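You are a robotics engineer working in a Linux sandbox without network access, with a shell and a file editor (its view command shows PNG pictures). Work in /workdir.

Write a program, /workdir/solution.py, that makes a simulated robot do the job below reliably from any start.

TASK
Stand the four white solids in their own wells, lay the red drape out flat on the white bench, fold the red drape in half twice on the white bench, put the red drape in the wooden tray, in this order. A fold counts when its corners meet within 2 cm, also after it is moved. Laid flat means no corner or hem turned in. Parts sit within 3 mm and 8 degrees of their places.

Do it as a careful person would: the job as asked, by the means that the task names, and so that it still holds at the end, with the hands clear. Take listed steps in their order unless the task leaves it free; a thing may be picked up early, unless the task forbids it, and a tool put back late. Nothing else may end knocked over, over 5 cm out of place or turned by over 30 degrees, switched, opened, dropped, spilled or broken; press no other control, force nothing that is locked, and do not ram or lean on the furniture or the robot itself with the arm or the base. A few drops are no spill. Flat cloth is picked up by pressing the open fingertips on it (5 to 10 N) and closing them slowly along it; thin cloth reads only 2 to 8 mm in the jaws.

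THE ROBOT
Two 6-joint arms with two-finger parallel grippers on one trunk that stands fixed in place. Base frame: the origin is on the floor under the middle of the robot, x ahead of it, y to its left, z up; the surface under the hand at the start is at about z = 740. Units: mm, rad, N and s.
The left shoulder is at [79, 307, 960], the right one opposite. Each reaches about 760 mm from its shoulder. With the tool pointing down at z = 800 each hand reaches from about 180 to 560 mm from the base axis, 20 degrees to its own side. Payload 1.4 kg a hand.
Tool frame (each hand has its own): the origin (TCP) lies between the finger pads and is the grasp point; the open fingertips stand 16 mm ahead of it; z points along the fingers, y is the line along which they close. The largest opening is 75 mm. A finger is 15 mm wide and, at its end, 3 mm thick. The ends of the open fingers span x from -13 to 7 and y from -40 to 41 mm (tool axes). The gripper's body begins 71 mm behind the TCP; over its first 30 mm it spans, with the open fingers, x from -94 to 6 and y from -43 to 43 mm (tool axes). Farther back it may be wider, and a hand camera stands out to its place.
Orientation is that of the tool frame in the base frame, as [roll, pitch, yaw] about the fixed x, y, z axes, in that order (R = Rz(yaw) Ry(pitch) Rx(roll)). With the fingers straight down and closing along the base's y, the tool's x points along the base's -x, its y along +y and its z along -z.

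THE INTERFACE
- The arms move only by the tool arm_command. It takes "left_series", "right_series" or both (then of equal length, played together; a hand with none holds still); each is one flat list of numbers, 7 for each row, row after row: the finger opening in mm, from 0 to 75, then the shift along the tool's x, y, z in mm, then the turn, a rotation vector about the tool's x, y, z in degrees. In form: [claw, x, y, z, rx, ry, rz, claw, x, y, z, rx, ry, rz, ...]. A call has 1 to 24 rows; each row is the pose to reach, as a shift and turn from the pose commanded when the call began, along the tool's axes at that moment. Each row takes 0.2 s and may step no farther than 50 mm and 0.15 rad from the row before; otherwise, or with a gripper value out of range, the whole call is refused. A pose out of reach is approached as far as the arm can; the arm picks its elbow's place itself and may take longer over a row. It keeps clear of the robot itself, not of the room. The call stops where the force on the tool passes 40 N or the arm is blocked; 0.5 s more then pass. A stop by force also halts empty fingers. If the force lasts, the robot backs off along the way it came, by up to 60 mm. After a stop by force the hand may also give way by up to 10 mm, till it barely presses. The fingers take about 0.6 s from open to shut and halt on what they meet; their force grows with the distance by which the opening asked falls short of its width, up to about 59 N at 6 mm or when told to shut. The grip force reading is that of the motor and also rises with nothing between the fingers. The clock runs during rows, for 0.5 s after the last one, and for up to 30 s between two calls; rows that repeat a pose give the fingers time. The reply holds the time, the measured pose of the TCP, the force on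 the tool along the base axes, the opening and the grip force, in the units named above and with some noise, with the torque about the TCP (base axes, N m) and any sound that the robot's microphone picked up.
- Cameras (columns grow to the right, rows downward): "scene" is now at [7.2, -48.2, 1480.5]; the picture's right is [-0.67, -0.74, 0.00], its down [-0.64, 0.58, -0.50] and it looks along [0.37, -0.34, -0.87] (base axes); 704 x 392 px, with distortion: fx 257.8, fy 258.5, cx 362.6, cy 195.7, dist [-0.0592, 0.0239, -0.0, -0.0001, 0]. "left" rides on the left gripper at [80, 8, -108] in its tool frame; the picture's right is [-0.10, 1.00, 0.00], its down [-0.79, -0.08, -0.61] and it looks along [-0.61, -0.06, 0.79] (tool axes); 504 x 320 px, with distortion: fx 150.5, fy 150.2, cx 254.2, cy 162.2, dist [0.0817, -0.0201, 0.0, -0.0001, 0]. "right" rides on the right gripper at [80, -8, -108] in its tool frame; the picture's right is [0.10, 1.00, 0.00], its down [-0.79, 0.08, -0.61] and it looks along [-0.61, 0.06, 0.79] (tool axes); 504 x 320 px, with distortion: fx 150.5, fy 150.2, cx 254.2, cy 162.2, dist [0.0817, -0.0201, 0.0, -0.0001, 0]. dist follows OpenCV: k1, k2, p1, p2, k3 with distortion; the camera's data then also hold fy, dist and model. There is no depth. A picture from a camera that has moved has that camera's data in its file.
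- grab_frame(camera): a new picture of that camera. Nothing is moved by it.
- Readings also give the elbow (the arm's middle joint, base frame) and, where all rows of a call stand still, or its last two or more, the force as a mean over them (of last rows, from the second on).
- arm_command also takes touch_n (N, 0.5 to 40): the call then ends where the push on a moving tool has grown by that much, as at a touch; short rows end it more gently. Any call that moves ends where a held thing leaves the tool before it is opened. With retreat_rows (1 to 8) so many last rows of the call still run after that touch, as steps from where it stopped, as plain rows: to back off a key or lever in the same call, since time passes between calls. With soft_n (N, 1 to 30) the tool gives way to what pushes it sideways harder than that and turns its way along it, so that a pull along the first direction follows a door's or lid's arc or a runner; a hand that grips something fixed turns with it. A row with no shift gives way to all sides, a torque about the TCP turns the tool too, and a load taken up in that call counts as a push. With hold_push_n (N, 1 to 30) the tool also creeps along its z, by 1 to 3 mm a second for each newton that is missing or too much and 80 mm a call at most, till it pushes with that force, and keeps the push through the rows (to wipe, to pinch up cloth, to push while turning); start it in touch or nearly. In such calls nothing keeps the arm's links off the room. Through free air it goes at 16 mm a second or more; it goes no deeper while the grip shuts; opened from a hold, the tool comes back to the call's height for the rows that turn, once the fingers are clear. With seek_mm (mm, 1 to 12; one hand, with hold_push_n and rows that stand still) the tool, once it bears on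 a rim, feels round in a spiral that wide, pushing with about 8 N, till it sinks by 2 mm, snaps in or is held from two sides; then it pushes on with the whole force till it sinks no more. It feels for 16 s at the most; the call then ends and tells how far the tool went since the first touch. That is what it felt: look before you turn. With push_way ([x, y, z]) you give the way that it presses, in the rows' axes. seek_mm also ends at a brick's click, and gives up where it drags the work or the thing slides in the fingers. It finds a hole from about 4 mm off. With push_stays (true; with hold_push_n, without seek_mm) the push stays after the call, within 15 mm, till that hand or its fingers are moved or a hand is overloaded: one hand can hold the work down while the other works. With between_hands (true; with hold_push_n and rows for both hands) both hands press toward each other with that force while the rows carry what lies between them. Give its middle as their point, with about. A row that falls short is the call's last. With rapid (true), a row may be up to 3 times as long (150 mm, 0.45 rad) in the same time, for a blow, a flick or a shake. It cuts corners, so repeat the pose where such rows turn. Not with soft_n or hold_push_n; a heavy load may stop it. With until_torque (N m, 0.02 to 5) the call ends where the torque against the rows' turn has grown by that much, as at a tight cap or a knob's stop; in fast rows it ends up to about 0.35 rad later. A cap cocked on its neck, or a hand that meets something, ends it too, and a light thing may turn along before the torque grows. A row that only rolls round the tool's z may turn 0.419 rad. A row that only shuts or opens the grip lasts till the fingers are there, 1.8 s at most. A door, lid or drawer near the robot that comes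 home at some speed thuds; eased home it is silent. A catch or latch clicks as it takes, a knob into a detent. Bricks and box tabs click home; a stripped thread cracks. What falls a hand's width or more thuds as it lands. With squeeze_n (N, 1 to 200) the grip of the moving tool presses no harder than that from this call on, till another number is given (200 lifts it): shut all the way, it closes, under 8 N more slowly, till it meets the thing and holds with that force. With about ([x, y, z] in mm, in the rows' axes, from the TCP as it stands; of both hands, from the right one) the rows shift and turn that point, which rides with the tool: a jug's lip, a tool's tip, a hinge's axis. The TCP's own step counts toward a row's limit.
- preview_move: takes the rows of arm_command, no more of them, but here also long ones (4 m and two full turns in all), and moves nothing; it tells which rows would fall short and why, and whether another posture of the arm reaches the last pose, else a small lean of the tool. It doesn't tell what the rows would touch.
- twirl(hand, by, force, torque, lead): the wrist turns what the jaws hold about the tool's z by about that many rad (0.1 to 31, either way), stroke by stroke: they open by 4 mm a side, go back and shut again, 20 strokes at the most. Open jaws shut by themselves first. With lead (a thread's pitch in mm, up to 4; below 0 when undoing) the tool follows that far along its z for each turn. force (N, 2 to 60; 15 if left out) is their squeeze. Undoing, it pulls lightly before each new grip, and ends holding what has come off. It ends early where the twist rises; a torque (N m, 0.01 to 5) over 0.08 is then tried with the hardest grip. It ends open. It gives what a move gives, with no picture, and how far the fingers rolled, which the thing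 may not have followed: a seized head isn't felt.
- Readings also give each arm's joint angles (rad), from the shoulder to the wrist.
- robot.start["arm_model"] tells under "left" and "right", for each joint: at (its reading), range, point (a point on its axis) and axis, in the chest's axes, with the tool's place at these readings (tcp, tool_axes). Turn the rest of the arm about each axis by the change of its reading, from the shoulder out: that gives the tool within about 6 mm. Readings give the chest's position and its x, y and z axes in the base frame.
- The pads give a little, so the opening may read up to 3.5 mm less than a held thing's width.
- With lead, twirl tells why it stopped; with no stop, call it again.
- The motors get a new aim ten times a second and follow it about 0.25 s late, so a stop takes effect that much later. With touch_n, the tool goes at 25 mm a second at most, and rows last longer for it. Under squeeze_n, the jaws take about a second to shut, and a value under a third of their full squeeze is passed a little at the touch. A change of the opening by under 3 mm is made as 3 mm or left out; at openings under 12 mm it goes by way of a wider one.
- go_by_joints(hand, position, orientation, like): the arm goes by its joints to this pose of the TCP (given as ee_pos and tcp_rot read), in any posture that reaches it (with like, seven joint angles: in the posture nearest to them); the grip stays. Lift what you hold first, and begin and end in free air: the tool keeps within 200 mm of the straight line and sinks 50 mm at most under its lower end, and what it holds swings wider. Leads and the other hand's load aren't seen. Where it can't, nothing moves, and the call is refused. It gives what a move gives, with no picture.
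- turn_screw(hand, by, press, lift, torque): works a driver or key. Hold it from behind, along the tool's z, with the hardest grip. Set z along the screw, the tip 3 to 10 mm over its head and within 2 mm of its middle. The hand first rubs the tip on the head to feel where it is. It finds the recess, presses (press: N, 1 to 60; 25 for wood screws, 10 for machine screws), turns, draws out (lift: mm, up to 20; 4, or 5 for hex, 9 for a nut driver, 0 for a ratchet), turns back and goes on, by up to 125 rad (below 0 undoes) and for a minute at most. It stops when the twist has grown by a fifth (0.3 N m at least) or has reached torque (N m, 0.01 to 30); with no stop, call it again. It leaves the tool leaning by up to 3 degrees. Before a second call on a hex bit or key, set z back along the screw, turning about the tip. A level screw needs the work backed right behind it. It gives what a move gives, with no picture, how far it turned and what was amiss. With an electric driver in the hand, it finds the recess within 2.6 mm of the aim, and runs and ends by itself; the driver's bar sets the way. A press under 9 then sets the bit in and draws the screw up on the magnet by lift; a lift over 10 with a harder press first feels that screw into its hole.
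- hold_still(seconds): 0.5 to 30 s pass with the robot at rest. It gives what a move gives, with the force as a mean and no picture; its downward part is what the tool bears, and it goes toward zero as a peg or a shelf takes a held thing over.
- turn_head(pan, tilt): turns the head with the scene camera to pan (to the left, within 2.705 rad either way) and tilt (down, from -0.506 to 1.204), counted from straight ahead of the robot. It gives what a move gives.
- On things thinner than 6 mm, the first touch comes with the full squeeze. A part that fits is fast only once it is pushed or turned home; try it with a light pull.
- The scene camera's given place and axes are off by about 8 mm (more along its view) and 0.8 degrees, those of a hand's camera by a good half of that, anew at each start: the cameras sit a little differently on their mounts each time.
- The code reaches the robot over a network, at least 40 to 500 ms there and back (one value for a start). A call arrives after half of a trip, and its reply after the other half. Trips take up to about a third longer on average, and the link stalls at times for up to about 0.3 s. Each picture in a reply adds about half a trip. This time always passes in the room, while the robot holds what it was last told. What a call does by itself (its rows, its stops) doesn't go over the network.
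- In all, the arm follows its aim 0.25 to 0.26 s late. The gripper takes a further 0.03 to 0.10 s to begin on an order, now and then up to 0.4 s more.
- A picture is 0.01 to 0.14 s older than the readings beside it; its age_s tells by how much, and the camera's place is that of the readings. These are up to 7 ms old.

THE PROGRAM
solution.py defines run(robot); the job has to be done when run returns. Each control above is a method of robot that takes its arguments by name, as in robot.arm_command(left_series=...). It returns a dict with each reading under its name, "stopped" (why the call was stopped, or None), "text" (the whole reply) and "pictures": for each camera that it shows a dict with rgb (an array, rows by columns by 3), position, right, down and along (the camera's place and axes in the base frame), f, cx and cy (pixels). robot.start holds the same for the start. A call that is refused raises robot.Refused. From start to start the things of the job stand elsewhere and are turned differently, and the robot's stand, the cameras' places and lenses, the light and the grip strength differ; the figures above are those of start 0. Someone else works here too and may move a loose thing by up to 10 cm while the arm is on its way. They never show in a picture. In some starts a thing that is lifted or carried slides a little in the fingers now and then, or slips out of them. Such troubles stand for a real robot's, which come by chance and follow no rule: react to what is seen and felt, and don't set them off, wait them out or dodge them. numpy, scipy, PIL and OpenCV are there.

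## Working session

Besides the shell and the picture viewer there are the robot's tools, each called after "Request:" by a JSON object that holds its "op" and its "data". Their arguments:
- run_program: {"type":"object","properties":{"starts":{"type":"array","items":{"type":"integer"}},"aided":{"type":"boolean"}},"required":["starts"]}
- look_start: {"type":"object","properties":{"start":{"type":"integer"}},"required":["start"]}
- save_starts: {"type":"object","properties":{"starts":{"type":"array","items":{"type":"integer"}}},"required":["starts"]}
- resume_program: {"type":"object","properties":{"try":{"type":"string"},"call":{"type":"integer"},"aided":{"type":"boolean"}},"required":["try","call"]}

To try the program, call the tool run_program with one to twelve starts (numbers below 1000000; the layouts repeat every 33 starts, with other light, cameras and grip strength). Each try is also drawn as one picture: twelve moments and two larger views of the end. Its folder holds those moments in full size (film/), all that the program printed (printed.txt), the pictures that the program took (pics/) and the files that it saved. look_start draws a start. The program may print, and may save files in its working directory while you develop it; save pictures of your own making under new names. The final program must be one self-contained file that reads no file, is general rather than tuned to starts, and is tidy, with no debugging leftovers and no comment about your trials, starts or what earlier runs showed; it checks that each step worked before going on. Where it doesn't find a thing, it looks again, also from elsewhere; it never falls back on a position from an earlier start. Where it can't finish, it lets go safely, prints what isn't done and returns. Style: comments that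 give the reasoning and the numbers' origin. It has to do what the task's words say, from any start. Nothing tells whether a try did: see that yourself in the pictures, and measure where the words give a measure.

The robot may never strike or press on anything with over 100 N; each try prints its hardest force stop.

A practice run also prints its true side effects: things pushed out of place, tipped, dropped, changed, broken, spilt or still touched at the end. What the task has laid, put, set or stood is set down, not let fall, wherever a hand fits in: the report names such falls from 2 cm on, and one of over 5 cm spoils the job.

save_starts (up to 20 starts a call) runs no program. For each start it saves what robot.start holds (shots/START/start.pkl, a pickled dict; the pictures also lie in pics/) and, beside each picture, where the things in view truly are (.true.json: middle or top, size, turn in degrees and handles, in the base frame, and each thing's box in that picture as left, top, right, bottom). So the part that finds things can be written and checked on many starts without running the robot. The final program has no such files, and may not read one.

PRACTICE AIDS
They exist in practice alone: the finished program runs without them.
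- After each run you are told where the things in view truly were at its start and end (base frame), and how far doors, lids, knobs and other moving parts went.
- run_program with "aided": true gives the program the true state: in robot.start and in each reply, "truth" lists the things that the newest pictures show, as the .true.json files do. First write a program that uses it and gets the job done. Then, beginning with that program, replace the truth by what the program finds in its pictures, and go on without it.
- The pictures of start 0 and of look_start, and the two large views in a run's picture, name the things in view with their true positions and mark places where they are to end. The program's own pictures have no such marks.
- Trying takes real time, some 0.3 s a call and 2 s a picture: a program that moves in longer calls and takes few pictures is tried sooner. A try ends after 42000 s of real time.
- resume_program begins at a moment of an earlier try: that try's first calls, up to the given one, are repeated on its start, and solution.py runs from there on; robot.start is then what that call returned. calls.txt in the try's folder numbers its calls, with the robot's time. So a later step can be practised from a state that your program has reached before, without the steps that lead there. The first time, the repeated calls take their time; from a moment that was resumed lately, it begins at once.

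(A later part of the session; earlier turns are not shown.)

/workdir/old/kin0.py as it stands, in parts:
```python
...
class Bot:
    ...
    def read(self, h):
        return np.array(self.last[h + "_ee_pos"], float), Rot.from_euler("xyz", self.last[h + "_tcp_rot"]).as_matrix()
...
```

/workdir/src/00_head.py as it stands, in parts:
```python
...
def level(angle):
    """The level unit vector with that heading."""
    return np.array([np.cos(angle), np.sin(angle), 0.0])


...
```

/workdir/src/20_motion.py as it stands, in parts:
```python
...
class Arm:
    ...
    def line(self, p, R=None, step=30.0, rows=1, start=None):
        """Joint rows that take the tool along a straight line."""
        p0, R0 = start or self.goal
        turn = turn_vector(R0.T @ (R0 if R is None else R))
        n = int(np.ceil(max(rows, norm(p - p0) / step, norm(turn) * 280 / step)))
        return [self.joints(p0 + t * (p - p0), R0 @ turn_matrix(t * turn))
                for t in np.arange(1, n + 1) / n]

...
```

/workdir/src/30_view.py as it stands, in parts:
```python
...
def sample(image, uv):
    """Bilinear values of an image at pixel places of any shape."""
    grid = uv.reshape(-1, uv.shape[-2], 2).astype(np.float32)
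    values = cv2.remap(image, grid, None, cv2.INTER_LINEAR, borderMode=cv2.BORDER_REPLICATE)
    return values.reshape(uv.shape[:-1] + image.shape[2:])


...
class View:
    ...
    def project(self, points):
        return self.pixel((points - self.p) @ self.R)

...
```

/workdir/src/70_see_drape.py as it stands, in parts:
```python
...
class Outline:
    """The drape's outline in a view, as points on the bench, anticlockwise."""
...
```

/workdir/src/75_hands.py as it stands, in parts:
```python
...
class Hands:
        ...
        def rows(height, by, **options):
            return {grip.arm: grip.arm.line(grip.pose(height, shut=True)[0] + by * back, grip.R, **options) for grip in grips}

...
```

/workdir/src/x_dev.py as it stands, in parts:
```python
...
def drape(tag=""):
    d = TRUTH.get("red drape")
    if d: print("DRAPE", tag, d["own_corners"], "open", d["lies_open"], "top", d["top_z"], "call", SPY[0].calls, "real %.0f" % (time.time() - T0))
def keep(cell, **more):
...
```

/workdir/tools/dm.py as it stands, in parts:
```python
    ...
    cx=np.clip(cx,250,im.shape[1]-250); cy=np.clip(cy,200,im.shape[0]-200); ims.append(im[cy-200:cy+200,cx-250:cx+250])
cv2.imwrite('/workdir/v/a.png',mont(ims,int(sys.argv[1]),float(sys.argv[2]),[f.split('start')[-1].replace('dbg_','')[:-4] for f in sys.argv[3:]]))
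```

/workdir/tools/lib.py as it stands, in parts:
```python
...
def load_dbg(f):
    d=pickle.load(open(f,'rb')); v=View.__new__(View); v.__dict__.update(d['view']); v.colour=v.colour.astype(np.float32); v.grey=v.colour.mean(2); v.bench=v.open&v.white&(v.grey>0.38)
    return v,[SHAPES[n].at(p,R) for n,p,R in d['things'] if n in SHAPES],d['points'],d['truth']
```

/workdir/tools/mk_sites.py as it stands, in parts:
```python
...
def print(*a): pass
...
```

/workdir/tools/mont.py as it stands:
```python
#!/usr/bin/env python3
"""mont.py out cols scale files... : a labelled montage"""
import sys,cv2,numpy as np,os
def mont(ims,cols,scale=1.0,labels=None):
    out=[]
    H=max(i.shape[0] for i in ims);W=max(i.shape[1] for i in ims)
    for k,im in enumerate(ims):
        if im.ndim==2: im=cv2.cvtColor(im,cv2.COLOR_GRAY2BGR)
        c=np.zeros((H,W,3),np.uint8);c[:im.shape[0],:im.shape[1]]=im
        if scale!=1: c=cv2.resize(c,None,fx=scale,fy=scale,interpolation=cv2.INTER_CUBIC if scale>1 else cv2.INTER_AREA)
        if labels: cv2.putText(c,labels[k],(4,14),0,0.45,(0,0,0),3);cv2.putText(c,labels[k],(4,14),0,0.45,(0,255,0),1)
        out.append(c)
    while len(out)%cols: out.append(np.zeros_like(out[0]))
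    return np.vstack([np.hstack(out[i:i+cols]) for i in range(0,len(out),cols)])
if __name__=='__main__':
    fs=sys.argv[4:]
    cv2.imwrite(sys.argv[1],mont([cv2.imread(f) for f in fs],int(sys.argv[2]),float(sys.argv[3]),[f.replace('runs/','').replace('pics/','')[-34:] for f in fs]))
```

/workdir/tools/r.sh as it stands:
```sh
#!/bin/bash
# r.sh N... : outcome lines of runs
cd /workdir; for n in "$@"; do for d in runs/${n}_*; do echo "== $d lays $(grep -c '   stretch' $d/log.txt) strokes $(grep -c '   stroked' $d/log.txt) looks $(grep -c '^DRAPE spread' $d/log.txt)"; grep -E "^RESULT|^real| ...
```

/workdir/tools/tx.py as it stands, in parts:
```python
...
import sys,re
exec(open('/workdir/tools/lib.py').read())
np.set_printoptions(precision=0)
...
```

Request:
{"op": "run_program", "data": {"starts": [1,2,3,5,6,8,9,13,22,20,4,0], "aided": true}}

```text
start 1: the program ran to its end; ended at 508 s after 224 calls; force stops 0; side effects: none; picture: runs/144_start1/film.png
truly, at the start (base frame, mm): wooden holder middle [511.0, 524.0, 752.0], turned 50.0 degrees; white cube middle [234.0, 455.0, 770.0], turned -93.0 degrees; white cylinder middle [388.0, 456.0, 764.0], turned -86.0 degrees; white six-sided prism middle [321.0, 588.0, 776.0], turned -102.0 degrees; white ball middle [238.0, 539.0, 774.0], turned -93.0 degrees; red drape middle [443.0, 166.0, 758.0], its own corners [[483.0, 195.0, 740.0], [377.0, 268.0, 745.0], [440.0, 133.0, 741.0], [558.0, 116.0, 741.0]], 23% lying open; drape tray top [326.0, -211.0, 745.0], turned -95.0 degrees; parts board middle [276.0, 494.0, 747.0], turned -93.0 degrees; wooden tray middle [326.0, -211.0, 754.0], turned -95.0 degrees
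truly, at the end (base frame, mm): wooden holder middle [511.0, 524.0, 752.0], turned 50.0 degrees; white cube middle [234.0, 455.0, 770.0], turned -93.0 degrees; white cylinder middle [388.0, 456.0, 764.0], turned -86.0 degrees; white six-sided prism middle [321.0, 588.0, 776.0], turned -102.0 degrees; white ball middle [238.0, 539.0, 774.0], turned -93.0 degrees; red drape middle [520.0, 131.0, 747.0], its own corners [[417.0, 111.0, 752.0], [395.0, 300.0, 741.0], [564.0, 309.0, 746.0], [567.0, -30.0, 753.0]], 53% lying open; white bench top [496.0, 190.0, 740.0], turned 90.0 degrees; drape tray top [329.0, -224.0, 745.0], turned -95.0 degrees; parts board middle [276.0, 494.0, 747.0], turned -93.0 degrees

start 2: the program ran to its end; ended at 509 s after 224 calls; force stops 0; side effects: drape tray was pushed out of place; picture: runs/144_start2/film.png
truly, at the start (base frame, mm): wooden holder middle [477.0, 643.0, 752.0], turned 172.0 degrees; white cube middle [232.0, 491.0, 770.0], turned -103.0 degrees; white cylinder middle [347.0, 537.0, 780.0], turned -168.0 degrees; white six-sided prism middle [307.0, 627.0, 776.0], turned 104.0 degrees; white ball middle [220.0, 584.0, 774.0], turned -98.0 degrees; red drape middle [452.0, 211.0, 764.0], its own corners [[482.0, 237.0, 741.0], [381.0, 309.0, 741.0], [442.0, 174.0, 742.0], [541.0, 133.0, 741.0]], 22% lying open; white bench top [496.0, 240.0, 740.0], turned 90.0 degrees; drape tray top [363.0, -4.0, 745.0], turned -81.0 degrees; wooden tray middle [363.0, -4.0, 754.0], turned -81.0 degrees; parts board middle [254.0, 537.0, 747.0], turned -98.0 degrees
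truly, at the end (base frame, mm): wooden holder middle [477.0, 643.0, 752.0], turned 172.0 degrees; white cube middle [232.0, 491.0, 770.0], turned -103.0 degrees; white cylinder middle [347.0, 537.0, 780.0], turned -168.0 degrees; white six-sided prism middle [307.0, 627.0, 776.0], turned 104.0 degrees; white ball middle [220.0, 584.0, 774.0], turned -98.0 degrees; red drape middle [483.0, 230.0, 746.0], its own corners [[343.0, 401.0, 744.0], [324.0, 66.0, 741.0], [590.0, 37.0, 759.0], [584.0, 308.0, 753.0]], 64% lying open; white bench top [496.0, 240.0, 740.0], turned 90.0 degrees; drape tray top [353.0, -196.0, 745.0], turned -80.0 degrees; parts board middle [254.0, 537.0, 747.0], turned -98.0 degrees

start 3: the program ran to its end; ended at 505 s after 213 calls; force stops 0; side effects: none; picture: runs/144_start3/film.png
truly, at the start (base frame, mm): wooden holder middle [518.0, 488.0, 752.0], turned 123.0 degrees; white cube middle [228.0, 381.0, 770.0], turned -77.0 degrees; white cylinder middle [336.0, 376.0, 783.0], turned 109.0 degrees; white six-sided prism middle [278.0, 503.0, 779.0], turned -68.0 degrees; white ball middle [209.0, 463.0, 774.0], turned -77.0 degrees; red drape middle [380.0, 122.0, 759.0], its own corners [[412.0, 154.0, 741.0], [303.0, 226.0, 741.0], [370.0, 54.0, 741.0], [491.0, 42.0, 741.0]], 25% lying open; white bench top [496.0, 140.0, 740.0], turned 90.0 degrees; drape tray top [343.0, -281.0, 745.0], turned -92.0 degrees; parts board middle [257.0, 431.0, 747.0], turned -77.0 degrees; wooden tray middle [343.0, -281.0, 754.0], turned -92.0 degrees
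truly, at the end (base frame, mm): wooden holder middle [518.0, 488.0, 752.0], turned 123.0 degrees; white cube middle [228.0, 381.0, 770.0], turned -77.0 degrees; white cylinder middle [336.0, 376.0, 783.0], turned 109.0 degrees; white six-sided prism middle [278.0, 503.0, 779.0], turned -68.0 degrees; white ball middle [209.0, 463.0, 774.0], turned -77.0 degrees; red drape middle [362.0, 89.0, 742.0], its own corners [[510.0, -130.0, 741.0], [580.0, 248.0, 741.0], [224.0, 295.0, 748.0], [211.0, -76.0, 741.0]], 84% lying open; white bench top [496.0, 140.0, 740.0], turned 90.0 degrees; drape tray top [343.0, -281.0, 745.0], turned -92.0 degrees; parts board middle [257.0, 431.0, 747.0], turned -77.0 degrees

start 5: the program ran to its end; ended at 600 s after 300 calls; force stops 1, the hardest at 40 N; side effects: drape tray was pushed out of place; drape is still touched; picture: runs/144_start5/film.png
truly, at the start (base frame, mm): wooden holder middle [525.0, 409.0, 752.0], turned 157.0 degrees; white cube middle [226.0, 429.0, 770.0], turned -84.0 degrees; white cylinder middle [306.0, 437.0, 783.0], turned -84.0 degrees; white six-sided prism middle [318.0, 531.0, 779.0], turned -72.0 degrees; white ball middle [217.0, 512.0, 774.0], turned -84.0 degrees; red drape middle [380.0, 161.0, 762.0], its own corners [[400.0, 188.0, 740.0], [295.0, 250.0, 741.0], [379.0, 95.0, 741.0], [499.0, 101.0, 743.0]], 23% lying open; white bench top [496.0, 140.0, 740.0], turned 90.0 degrees; drape tray top [319.0, -105.0, 745.0], turned -96.0 degrees; wooden tray middle [319.0, -105.0, 754.0], turned -96.0 degrees; parts board middle [261.0, 475.0, 747.0], turned -84.0 degrees
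truly, at the end (base frame, mm): wooden holder middle [525.0, 409.0, 752.0], turned 157.0 degrees; white cube middle [226.0, 429.0, 770.0], turned -84.0 degrees; white cylinder middle [306.0, 437.0, 783.0], turned -83.0 degrees; white six-sided prism middle [318.0, 531.0, 779.0], turned -72.0 degrees; white ball middle [217.0, 512.0, 774.0], turned -84.0 degrees; red drape middle [372.0, -184.0, 748.0], its own corners [[493.0, -234.0, 750.0], [490.0, -238.0, 750.0], [493.0, -219.0, 746.0], [497.0, -226.0, 747.0]], 25% lying open; drape tray top [350.0, -193.0, 745.0], turned -69.0 degrees; wooden tray middle [350.0, -193.0, 754.0], turned -69.0 degrees

start 6: the program ran to its end; ended at 535 s after 224 calls; force stops 0; side effects: drape tray was pushed out of place; picture: runs/144_start6/film.png
truly, at the start (base frame, mm): wooden holder middle [494.0, 431.0, 752.0], turned -25.0 degrees; white cube middle [221.0, 424.0, 770.0], turned -101.0 degrees; white cylinder middle [289.0, 375.0, 783.0], turned 150.0 degrees; white six-sided prism middle [345.0, 509.0, 779.0], turned 170.0 degrees; white ball middle [238.0, 506.0, 774.0], turned -101.0 degrees; red drape middle [393.0, 151.0, 759.0], its own corners [[430.0, 183.0, 740.0], [327.0, 264.0, 741.0], [404.0, 106.0, 741.0], [517.0, 75.0, 741.0]], 22% lying open; white bench top [496.0, 140.0, 740.0], turned 90.0 degrees; drape tray top [375.0, -179.0, 745.0], turned -82.0 degrees; parts board middle [269.0, 457.0, 747.0], turned -101.0 degrees; wooden tray middle [375.0, -179.0, 754.0], turned -82.0 degrees
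truly, at the end (base frame, mm): wooden holder middle [494.0, 431.0, 752.0], turned -25.0 degrees; white cube middle [221.0, 424.0, 770.0], turned -101.0 degrees; white cylinder middle [289.0, 375.0, 783.0], turned 150.0 degrees; white six-sided prism middle [345.0, 509.0, 779.0], turned 170.0 degrees; white ball middle [238.0, 506.0, 774.0], turned -101.0 degrees; red drape middle [400.0, 100.0, 742.0], its own corners [[258.0, 328.0, 741.0], [217.0, -48.0, 741.0], [557.0, -128.0, 741.0], [600.0, 241.0, 749.0]], 89% lying open; white bench top [496.0, 140.0, 740.0], turned 90.0 degrees; drape tray top [380.0, -317.0, 745.0], turned -82.0 degrees; parts board middle [269.0, 457.0, 747.0], turned -101.0 degrees

start 8: the program ran to its end; ended at 441 s after 200 calls; force stops 0; side effects: drape tray was pushed out of place; picture: runs/144_start8/film.png
truly, at the start (base frame, mm): wooden holder middle [496.0, 481.0, 752.0], turned 59.0 degrees; white cube middle [223.0, 565.0, 770.0], turned -101.0 degrees; white cylinder middle [326.0, 507.0, 783.0], turned 50.0 degrees; white six-sided prism middle [317.0, 632.0, 779.0], turned -101.0 degrees; white ball middle [239.0, 647.0, 774.0], turned -101.0 degrees; red drape middle [423.0, 198.0, 763.0], its own corners [[479.0, 216.0, 741.0], [354.0, 290.0, 741.0], [411.0, 169.0, 741.0], [533.0, 114.0, 745.0]], 20% lying open; drape tray top [358.0, -39.0, 745.0], turned -81.0 degrees; wooden tray middle [358.0, -39.0, 754.0], turned -81.0 degrees; parts board middle [270.0, 598.0, 747.0], turned -101.0 degrees
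truly, at the end (base frame, mm): wooden holder middle [496.0, 481.0, 752.0], turned 59.0 degrees; white cube middle [223.0, 565.0, 770.0], turned -101.0 degrees; white cylinder middle [326.0, 507.0, 783.0], turned 50.0 degrees; white six-sided prism middle [317.0, 632.0, 779.0], turned -101.0 degrees; white ball middle [239.0, 647.0, 774.0], turned -101.0 degrees; red drape middle [473.0, 159.0, 745.0], its own corners [[661.0, 322.0, 753.0], [329.0, 363.0, 742.0], [332.0, -15.0, 741.0], [618.0, -44.0, 741.0]], 78% lying open; white bench top [496.0, 240.0, 740.0], turned 90.0 degrees; drape tray top [356.0, -245.0, 745.0], turned -89.0 degrees; parts board middle [270.0, 598.0, 747.0], turned -101.0 degrees

start 9: the program ran to its end; ended at 470 s after 200 calls; force stops 0; side effects: drape tray was pushed out of place; picture: runs/144_start9/film.png
truly, at the start (base frame, mm): wooden holder middle [477.0, 417.0, 752.0], turned -177.0 degrees; white cube middle [301.0, 442.0, 770.0], turned -180.0 degrees; white cylinder middle [270.0, 332.0, 764.0], turned 174.0 degrees; white six-sided prism middle [282.0, 503.0, 779.0], turned -89.0 degrees; white ball middle [202.0, 502.0, 774.0], turned -89.0 degrees; red drape middle [388.0, 149.0, 761.0], its own corners [[428.0, 183.0, 741.0], [303.0, 241.0, 741.0], [376.0, 89.0, 741.0], [492.0, 74.0, 741.0]], 22% lying open; white bench top [496.0, 140.0, 740.0], turned 90.0 degrees; drape tray top [376.0, -105.0, 745.0], turned -85.0 degrees; wooden tray middle [376.0, -105.0, 754.0], turned -85.0 degrees; parts board middle [242.0, 460.0, 747.0], turned -89.0 degrees
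truly, at the end (base frame, mm): wooden holder middle [477.0, 417.0, 752.0], turned -177.0 degrees; white cube middle [301.0, 442.0, 770.0], turned -180.0 degrees; white cylinder middle [270.0, 332.0, 764.0], turned 174.0 degrees; white six-sided prism middle [282.0, 503.0, 779.0], turned -89.0 degrees; white ball middle [202.0, 502.0, 774.0], turned -89.0 degrees; red drape middle [502.0, 96.0, 744.0], its own corners [[387.0, 288.0, 741.0], [585.0, 287.0, 761.0], [531.0, -89.0, 741.0], [334.0, -75.0, 752.0]], 67% lying open; white bench top [496.0, 140.0, 740.0], turned 90.0 degrees; drape tray top [374.0, -294.0, 745.0], turned -89.0 degrees; parts board middle [242.0, 460.0, 747.0], turned -89.0 degrees

start 13: the program ran to its end; ended at 598 s after 288 calls; force stops 0; side effects: drape tray was pushed out of place; picture: runs/144_start13/film.png
truly, at the start (base frame, mm): wooden holder middle [520.0, 469.0, 752.0], turned -16.0 degrees; white cube middle [220.0, 420.0, 770.0], turned -90.0 degrees; white cylinder middle [300.0, 421.0, 783.0], turned -90.0 degrees; white six-sided prism middle [321.0, 556.0, 776.0], turned -94.0 degrees; white ball middle [219.0, 504.0, 774.0], turned -90.0 degrees; red drape middle [450.0, 168.0, 758.0], its own corners [[489.0, 214.0, 741.0], [359.0, 281.0, 741.0], [456.0, 122.0, 743.0], [552.0, 99.0, 741.0]], 24% lying open; drape tray top [337.0, -213.0, 745.0], turned -81.0 degrees; parts board middle [259.0, 462.0, 747.0], turned -90.0 degrees; wooden tray middle [337.0, -213.0, 754.0], turned -81.0 degrees
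truly, at the end (base frame, mm): wooden holder middle [520.0, 469.0, 752.0], turned -16.0 degrees; white cube middle [220.0, 420.0, 770.0], turned -90.0 degrees; white cylinder middle [300.0, 421.0, 783.0], turned -90.0 degrees; white six-sided prism middle [321.0, 556.0, 776.0], turned -94.0 degrees; white ball middle [219.0, 504.0, 774.0], turned -90.0 degrees; red drape middle [371.0, -88.0, 748.0], its own corners [[480.0, -154.0, 751.0], [480.0, -161.0, 750.0], [488.0, -159.0, 746.0], [493.0, -124.0, 746.0]], 27% lying open; white bench top [496.0, 140.0, 740.0], turned 90.0 degrees; drape tray top [343.0, -105.0, 745.0], turned -70.0 degrees; parts board middle [259.0, 462.0, 747.0], turned -90.0 degrees

start 22: the program ran to its end; ended at 502 s after 225 calls; force stops 0; side effects: drape tray was pushed out of place; picture: runs/144_start22/film.png
truly, at the start (base frame, mm): wooden holder middle [509.0, 375.0, 752.0], turned 46.0 degrees; white cube middle [259.0, 423.0, 770.0], turned -74.0 degrees; white cylinder middle [346.0, 413.0, 783.0], turned -16.0 degrees; white six-sided prism middle [315.0, 492.0, 779.0], turned 1.0 degrees; white ball middle [216.0, 537.0, 772.0], turned 27.0 degrees; red drape middle [343.0, 108.0, 761.0], its own corners [[361.0, 133.0, 741.0], [255.0, 196.0, 741.0], [350.0, 43.0, 741.0], [438.0, 59.0, 741.0]], 20% lying open; white bench top [496.0, 140.0, 740.0], turned 90.0 degrees; drape tray top [378.0, -130.0, 745.0], turned -105.0 degrees; parts board middle [286.0, 475.0, 747.0], turned -74.0 degrees; wooden tray middle [378.0, -130.0, 754.0], turned -105.0 degrees
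truly, at the end (base frame, mm): wooden holder middle [509.0, 375.0, 752.0], turned 46.0 degrees; white cube middle [259.0, 423.0, 770.0], turned -74.0 degrees; white cylinder middle [346.0, 413.0, 783.0], turned -16.0 degrees; white six-sided prism middle [315.0, 492.0, 779.0], turned 1.0 degrees; white ball middle [216.0, 537.0, 772.0], turned 27.0 degrees; red drape middle [530.0, 25.0, 747.0], its own corners [[608.0, 217.0, 747.0], [559.0, -136.0, 751.0], [363.0, -124.0, 765.0], [410.0, 183.0, 742.0]], 61% lying open; white bench top [496.0, 140.0, 740.0], turned 90.0 degrees; drape tray top [277.0, -334.0, 745.0], turned -90.0 degrees; parts board middle [286.0, 475.0, 747.0], turned -74.0 degrees; wooden tray middle [277.0, -334.0, 754.0], turned -90.0 degrees

start 20: the program ran to its end; ended at 486 s after 222 calls; force stops 0; side effects: drape tray was pushed out of place; picture: runs/144_start20/film.png
truly, at the start (base frame, mm): wooden holder middle [631.0, -84.0, 752.0], turned 132.0 degrees; white cube middle [442.0, 113.0, 770.0], turned -123.0 degrees; white cylinder middle [521.0, 65.0, 783.0], turned -149.0 degrees; white six-sided prism middle [581.0, 191.0, 775.0], turned 76.0 degrees; white ball middle [487.0, 184.0, 774.0], turned -123.0 degrees; red drape middle [388.0, -148.0, 759.0], its own corners [[426.0, -140.0, 741.0], [390.0, -20.0, 741.0], [356.0, -201.0, 741.0], [439.0, -264.0, 741.0]], 23% lying open; white bench top [450.0, -252.0, 740.0], turned 45.0 degrees; wooden tray middle [120.0, -465.0, 754.0], turned -136.0 degrees; parts board middle [498.0, 127.0, 747.0], turned -123.0 degrees
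truly, at the end (base frame, mm): wooden holder middle [706.0, -14.0, 752.0], turned 134.0 degrees; white cube middle [442.0, 113.0, 770.0], turned -123.0 degrees; white cylinder middle [521.0, 65.0, 783.0], turned -149.0 degrees; white six-sided prism middle [581.0, 191.0, 775.0], turned 76.0 degrees; white ball middle [487.0, 184.0, 774.0], turned -123.0 degrees; red drape middle [459.0, -304.0, 751.0], its own corners [[552.0, -112.0, 754.0], [343.0, -193.0, 741.0], [327.0, -448.0, 750.0], [534.0, -341.0, 776.0]], 48% lying open; white bench top [450.0, -252.0, 740.0], turned 45.0 degrees; wooden tray middle [-36.0, -412.0, 754.0], turned -136.0 degrees

start 4: the program ran to its end; ended at 576 s after 250 calls; force stops 1, the hardest at 40 N; side effects: none; picture: runs/144_start4/film.png
truly, at the start (base frame, mm): wooden holder middle [675.0, -124.0, 752.0], turned -144.0 degrees; white cube middle [500.0, 125.0, 770.0], turned -140.0 degrees; white cylinder middle [552.0, 65.0, 783.0], turned -140.0 degrees; white six-sided prism middle [616.0, 119.0, 779.0], turned -140.0 degrees; white ball middle [564.0, 180.0, 774.0], turned -140.0 degrees; red drape middle [442.0, -210.0, 760.0], its own corners [[471.0, -201.0, 743.0], [428.0, -83.0, 741.0], [404.0, -267.0, 741.0], [458.0, -322.0, 741.0]], 24% lying open; white bench top [485.0, -287.0, 740.0], turned 45.0 degrees; wooden tray middle [97.0, -487.0, 754.0], turned -133.0 degrees
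truly, at the end (base frame, mm): wooden holder middle [751.0, -106.0, 752.0], turned -142.0 degrees; white cube middle [500.0, 125.0, 770.0], turned -140.0 degrees; white cylinder middle [552.0, 65.0, 783.0], turned -140.0 degrees; white six-sided prism middle [616.0, 119.0, 779.0], turned -140.0 degrees; white ball middle [564.0, 180.0, 774.0], turned -140.0 degrees; red drape middle [472.0, -310.0, 743.0], its own corners [[536.0, -96.0, 745.0], [313.0, -159.0, 741.0], [409.0, -537.0, 741.0], [704.0, -439.0, 741.0]], 79% lying open; white bench top [485.0, -287.0, 740.0], turned 45.0 degrees; drape tray top [62.0, -505.0, 745.0], turned -132.0 degrees; wooden tray middle [62.0, -505.0, 754.0], turned -132.0 degrees

start 0: the program ran to its end; ended at 585 s after 226 calls; force stops 0; side effects: drape tray was pushed out of place; drape is still touched; picture: runs/144_start0/film.png
truly, at the start (base frame, mm): wooden holder middle [661.0, -84.0, 752.0], turned -14.0 degrees; white cube middle [446.0, 107.0, 770.0], turned -65.0 degrees; white cylinder middle [517.0, 72.0, 783.0], turned -159.0 degrees; white six-sided prism middle [587.0, 165.0, 779.0], turned -21.0 degrees; white ball middle [507.0, 202.0, 774.0], turned -136.0 degrees; red drape middle [317.0, -185.0, 758.0], its own corners [[366.0, -192.0, 741.0], [332.0, -60.0, 741.0], [288.0, -206.0, 748.0], [332.0, -317.0, 741.0]], 23% lying open; white bench top [450.0, -252.0, 740.0], turned 45.0 degrees; parts board middle [504.0, 144.0, 747.0], turned -136.0 degrees; wooden tray middle [86.0, -474.0, 754.0], turned -145.0 degrees
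truly, at the end (base frame, mm): wooden holder middle [685.0, 3.0, 752.0], turned -13.0 degrees; white cylinder middle [517.0, 72.0, 783.0], turned -159.0 degrees; white six-sided prism middle [587.0, 165.0, 779.0], turned -21.0 degrees; white ball middle [507.0, 202.0, 774.0], turned -136.0 degrees; red drape middle [452.0, -281.0, 747.0], its own corners [[368.0, -292.0, 752.0], [384.0, -438.0, 741.0], [563.0, -414.0, 746.0], [522.0, -243.0, 747.0]], 44% lying open; white bench top [450.0, -252.0, 740.0], turned 45.0 degrees; wooden tray middle [-15.0, -434.0, 754.0], turned -136.0 degrees; parts board middle [504.0, 144.0, 747.0], turned -136.0 degrees
```

```bash
cd /workdir && sed -i 's/   stroked/   ironed/' tools/r.sh; tools/r.sh 144
```

```text
== runs/144_start0 lays 6 strokes 0 looks 7
DONE 1 calls 226
 if time.time() - T0 > LIMIT: raise TimeoutError("dev limit")
TimeoutError: dev limit
real 1914
== runs/144_start1 lays 7 strokes 0 looks 7
Giving this up: the drape would not lie flat.
DONE 1 calls 224
real 1884
== runs/144_start13 lays 4 strokes 3 looks 5
flat [392 395 391 381] z [1 1 2 3] top 7.0 open 0.98 call 145 real 977
fold1 [16 27] z [2 1 2 1] top 20.0 open 0.5 call 176 real 1261
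fold2 47 z [4 2 1 1] top 20.0 open 0.26 call 222 real 1640
end 39 z [11 10 6 6] top 30.0 open 0.27 call 288 real 1856
DONE 4 calls 288
real 1856
== runs/144_start2 lays 7 strokes 0 looks 7
Giving this up: the drape would not lie flat.
DONE 1 calls 224
real 1758
== runs/144_start20 lays 5 strokes 2 looks 7
Giving this up: the drape would not lie flat.
DONE 1 calls 222
real 1655
== runs/144_start22 lays 7 strokes 0 looks 7
Giving this up: the drape would not lie flat.
DONE 1 calls 225
real 1824
== runs/144_start3 lays 6 strokes 1 looks 7
Giving this up: the drape would not lie flat.
DONE 1 calls 213
real 1876
== runs/144_start4 lays 4 strokes 2 looks 7
 ! stopped in row 2 (right hand): the force on the tool passed its limit at 40 N (the readings are from after the stop)
Taking the drape anew: the fingers got no cloth.
Giving this up: the drape would not lie flat.
DONE 1 calls 250
real 1709
== runs/144_start5 lays 4 strokes 3 looks 5
flat [387 379 386 389] z [1 1 9 1] top 9.0 open 0.96 call 145 real 1002
fold1 [ 4 11] z [3 4 9 1] top 14.0 open 0.5 call 177 real 1296
fold2 18 z [4 4 1 1] top 18.0 open 0.26 call 224 real 1662
 ! stopped in row 3 (right hand): the force on the tool passed its limit at 40 N (the readings are from after the stop)
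DONE 3 calls 300
 if time.time() - T0 > LIMIT: raise TimeoutError("dev limit")
TimeoutError: dev limit
real 1904
== runs/144_start6 lays 5 strokes 2 looks 7
 ! stopped in row 2 (left hand): the held thing left the tool
Giving this up: the drape would not lie flat.
DONE 1 calls 224
real 1749
== runs/144_start8 lays 4 strokes 3 looks 7
Giving this up: the drape would not lie flat.
DONE 1 calls 200
real 1569
== runs/144_start9 lays 4 strokes 3 looks 7
Giving this up: the drape would not lie flat.
DONE 1 calls 200
real 1533
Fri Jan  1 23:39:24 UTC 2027
```

```bash
cd /workdir; cat > tools/seq.py <<'E'
"""seq.py px run starts...: one row of top views per start, labelled with the action that followed"""
import sys,re
exec(open('/workdir/tools/lib.py').read())
px,half=int(sys.argv[1]),270; rows=[]
for s in sys.argv[3:]:
    d='/workdir/runs/%s_start%s'%(sys.argv[2],s); ims=[]; parts=open(d+'/log.txt').read().split('DRAPE spread')[1:]
    for k,f in enumerate(sorted(glob.glob(d+'/dbg_*spread.pkl'),key=lambda f:int(f.split('_')[-2]))):
        v,_,_,T=load_dbg(f); o=np.array(T['red drape']['own_corners'],float) if 'red drape' in T else []
        P=Outline(v).points; c=(P.max(0)+P.min(0))/2
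        g=np.linspace(half,-half,px); G=np.dstack([*np.meshgrid(g,g,indexing='ij'),np.zeros((px,px))])+c
        im=np.uint8(np.clip(sample(v.colour,v.project(G))[...,::-1],0,1.15)**.8*225).copy()
        at=lambda p: tuple(int(x) for x in ((c[:2]-p[:2])[[1,0]]/half+1)*px/2)
        for i,p in enumerate(o): cv2.circle(im,at(p),2,[(0,255,0),(255,0,0),(0,255,255),(255,255,0)][i],-1)
        t=parts[k].split('RESULT flat')[0] if k<len(parts) else ''
        for m in re.finditer(r'agreement \S+ (\w+) \[\s*(\S+)\s+(\S+?)\s*\] \[\s*(\S+)',t):
            p=np.array([float(m[2]),float(m[3])]); w=level(np.radians(float(m[4])+90))[:2]; cv2.circle(im,at(p),4,(0,0,0),1); cv2.line(im,at(p-20*w),at(p+20*w),(0,0,0),1)
        act='iron' if 'ironed' in t else 'HEM' if 'T set' in t else 'out' if 'stretch' in t else '-'
        cv2.putText(im,'%s/%s %s %s'%(s,f.split('_')[-2],act,' '.join(re.findall(r'widths (\[.*?\])',t)).replace(' ','')),(2,11),0,.38,(0,90,0)); ims.append(im)
    rows.append(ims)
n=min(8,max(map(len,rows))); rows=[r[i:i+n] for r in rows for i in range(0,len(r),n)]
cv2.imwrite('/workdir/v/a.png',np.vstack([np.hstack(r+[np.zeros((px,px,3),np.uint8)]*(n-len(r))) for r in rows]))
E
python3 tools/seq.py 250 144 1 2 3 5 6 8; cp v/a.png v/b.png; python3 tools/seq.py 250 144 9 13 22 20 4 0
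```

```text
(no output)
```

View /workdir/v/b.png

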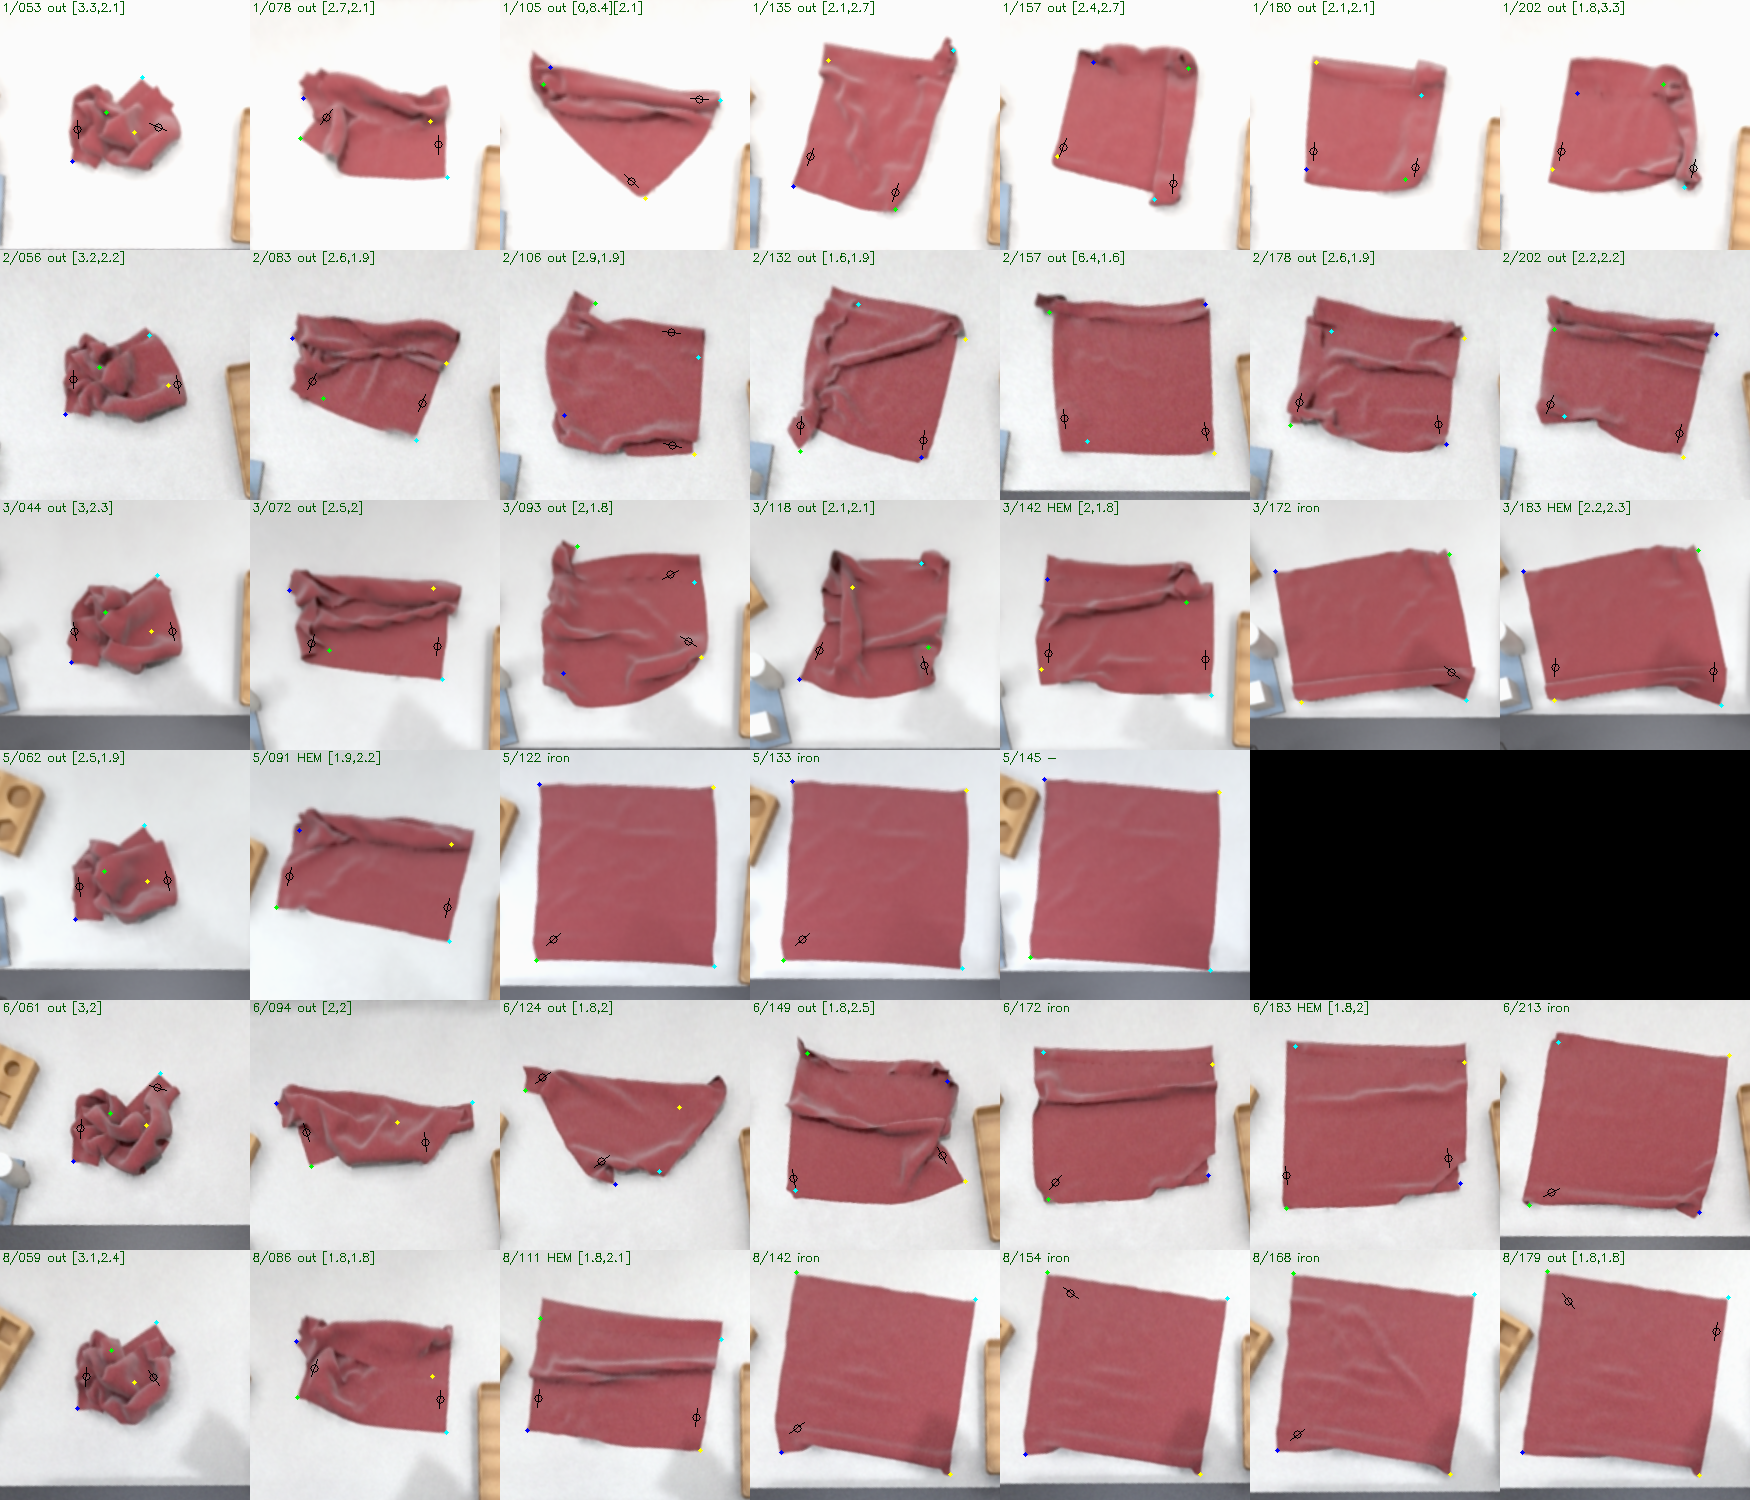

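View /workdir/v/a.png

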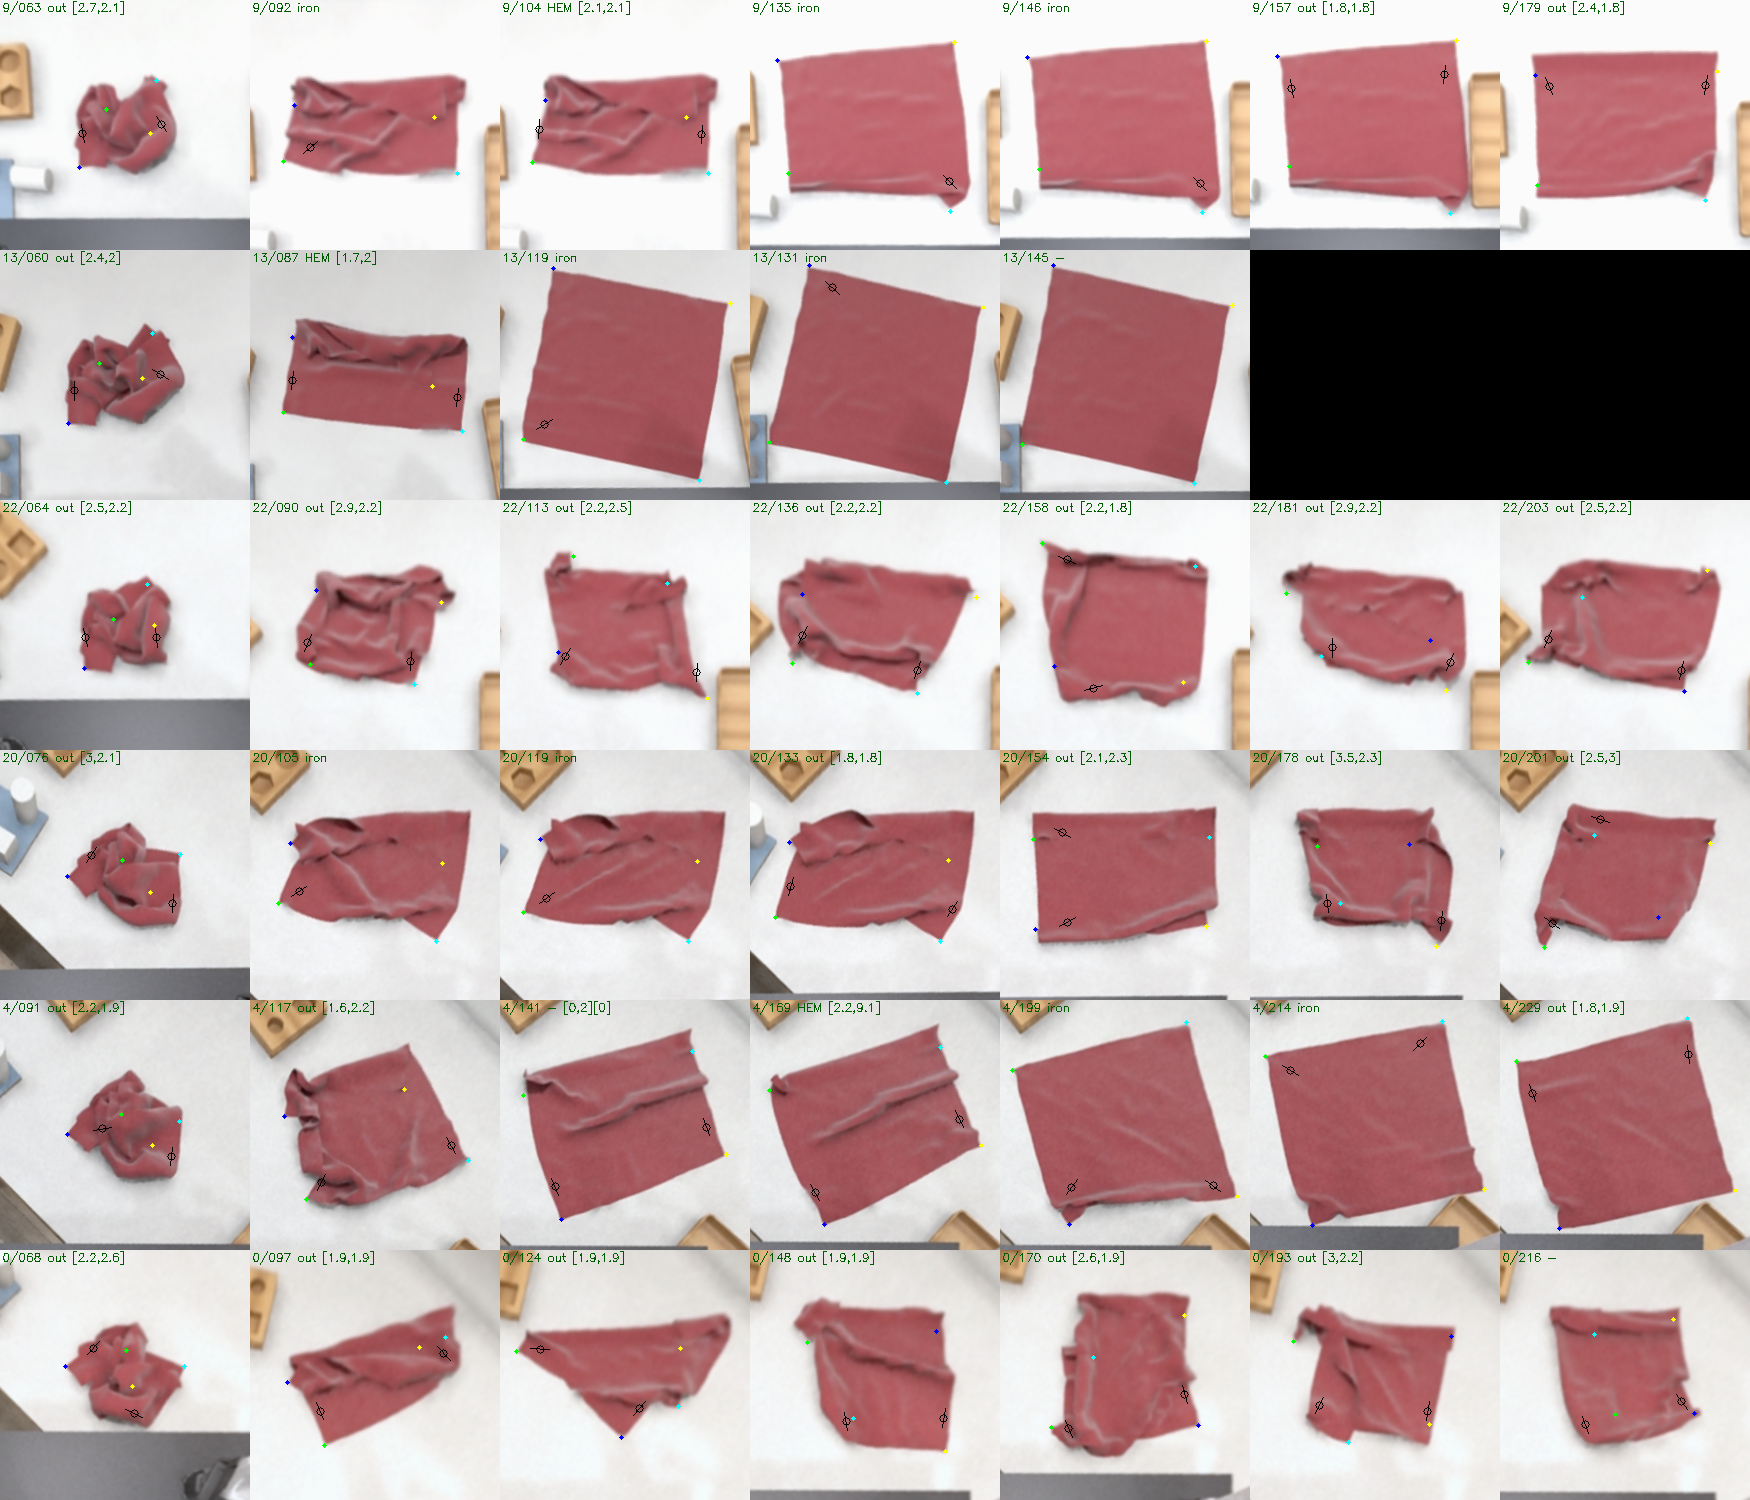

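```bash
cd /workdir
cat > /tmp/a.py <<'E'
exec(open('/workdir/tools/lib.py').read())
ims=[]
for s in (1,2,3,8,22,4,5,13,9,20,6,0):
    f=sorted(glob.glob('runs/144_start%d/dbg_*over.pkl'%s))[0]
    v,_,P,T=load_dbg(f); c=np.mean(P[1],0)+[10,-25,0]; px=300; half=105
    g=np.linspace(half,-half,px); G=np.dstack([*np.meshgrid(g,g,indexing='ij'),np.zeros((px,px))])+c
    im=np.uint8(np.clip(sample(v.colour,v.project(G))[...,::-1],0,1.15)**.7*235).copy()
    at=lambda p: tuple(int(x) for x in ((c[:2]-p[:2])[[1,0]]/half+1)*px/2)
    for p in P[1]: cv2.circle(im,at(p),4,(0,255,0),1)
    for p in P[0]: cv2.circle(im,at(p),0,(255,0,0),1)
    cv2.putText(im,str(s),(3,12),0,.5,(0,90,0)); ims.append(im)
cv2.imwrite('v/a.png',np.vstack([np.hstack(ims[i:i+6]) for i in (0,6)]))
E
python3 /tmp/a.py; grep -h "offset" runs/144_*/log.txt | python3 -c "
import sys,re,numpy as np
d=np.array([[float(x) for x in re.findall(r'-?\d+\.?\d*',l)] for l in sys.stdin]); print(len(d),d.mean(0),d.std(0),np.percentile(np.hypot(*d.T),[50,75,90,100]))"; grep -h "touch" runs/144_*/log.txt | python3 -c "
import sys,re,numpy as np
d=np.array([[float(x) for x in re.findall(r'-?\d+\.?\d*',l)] for l in sys.stdin if l.count('[')==2]); print(len(d),d.mean(0).round(1),d.std(0).round(1))"; grep -h "pressed" runs/144_*/log.txt | python3 -c "
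import sys,re,numpy as np
d=np.array([[float(x) for x in re.findall(r'-?\d+\.?\d*',l)] for l in sys.stdin]); print(len(d),d.mean(0).round(1),d.std(0).round(1))"
```

```text
163 [-0.05644172 -0.13251534] [4.36899333 2.96105361] [ 2.84604989  5.07040508  8.91189728 19.46586756]
71 [-1.4  0.2  1.6 -0.8 -0.   1.8] [2.4 1.5 2.2 2.3 1.8 2.4]
124 [-1.7  0.2 -0.5  1.6  0.3  6.3] [2.3 1.8 2.3 2.3 2.2 2.1]
```

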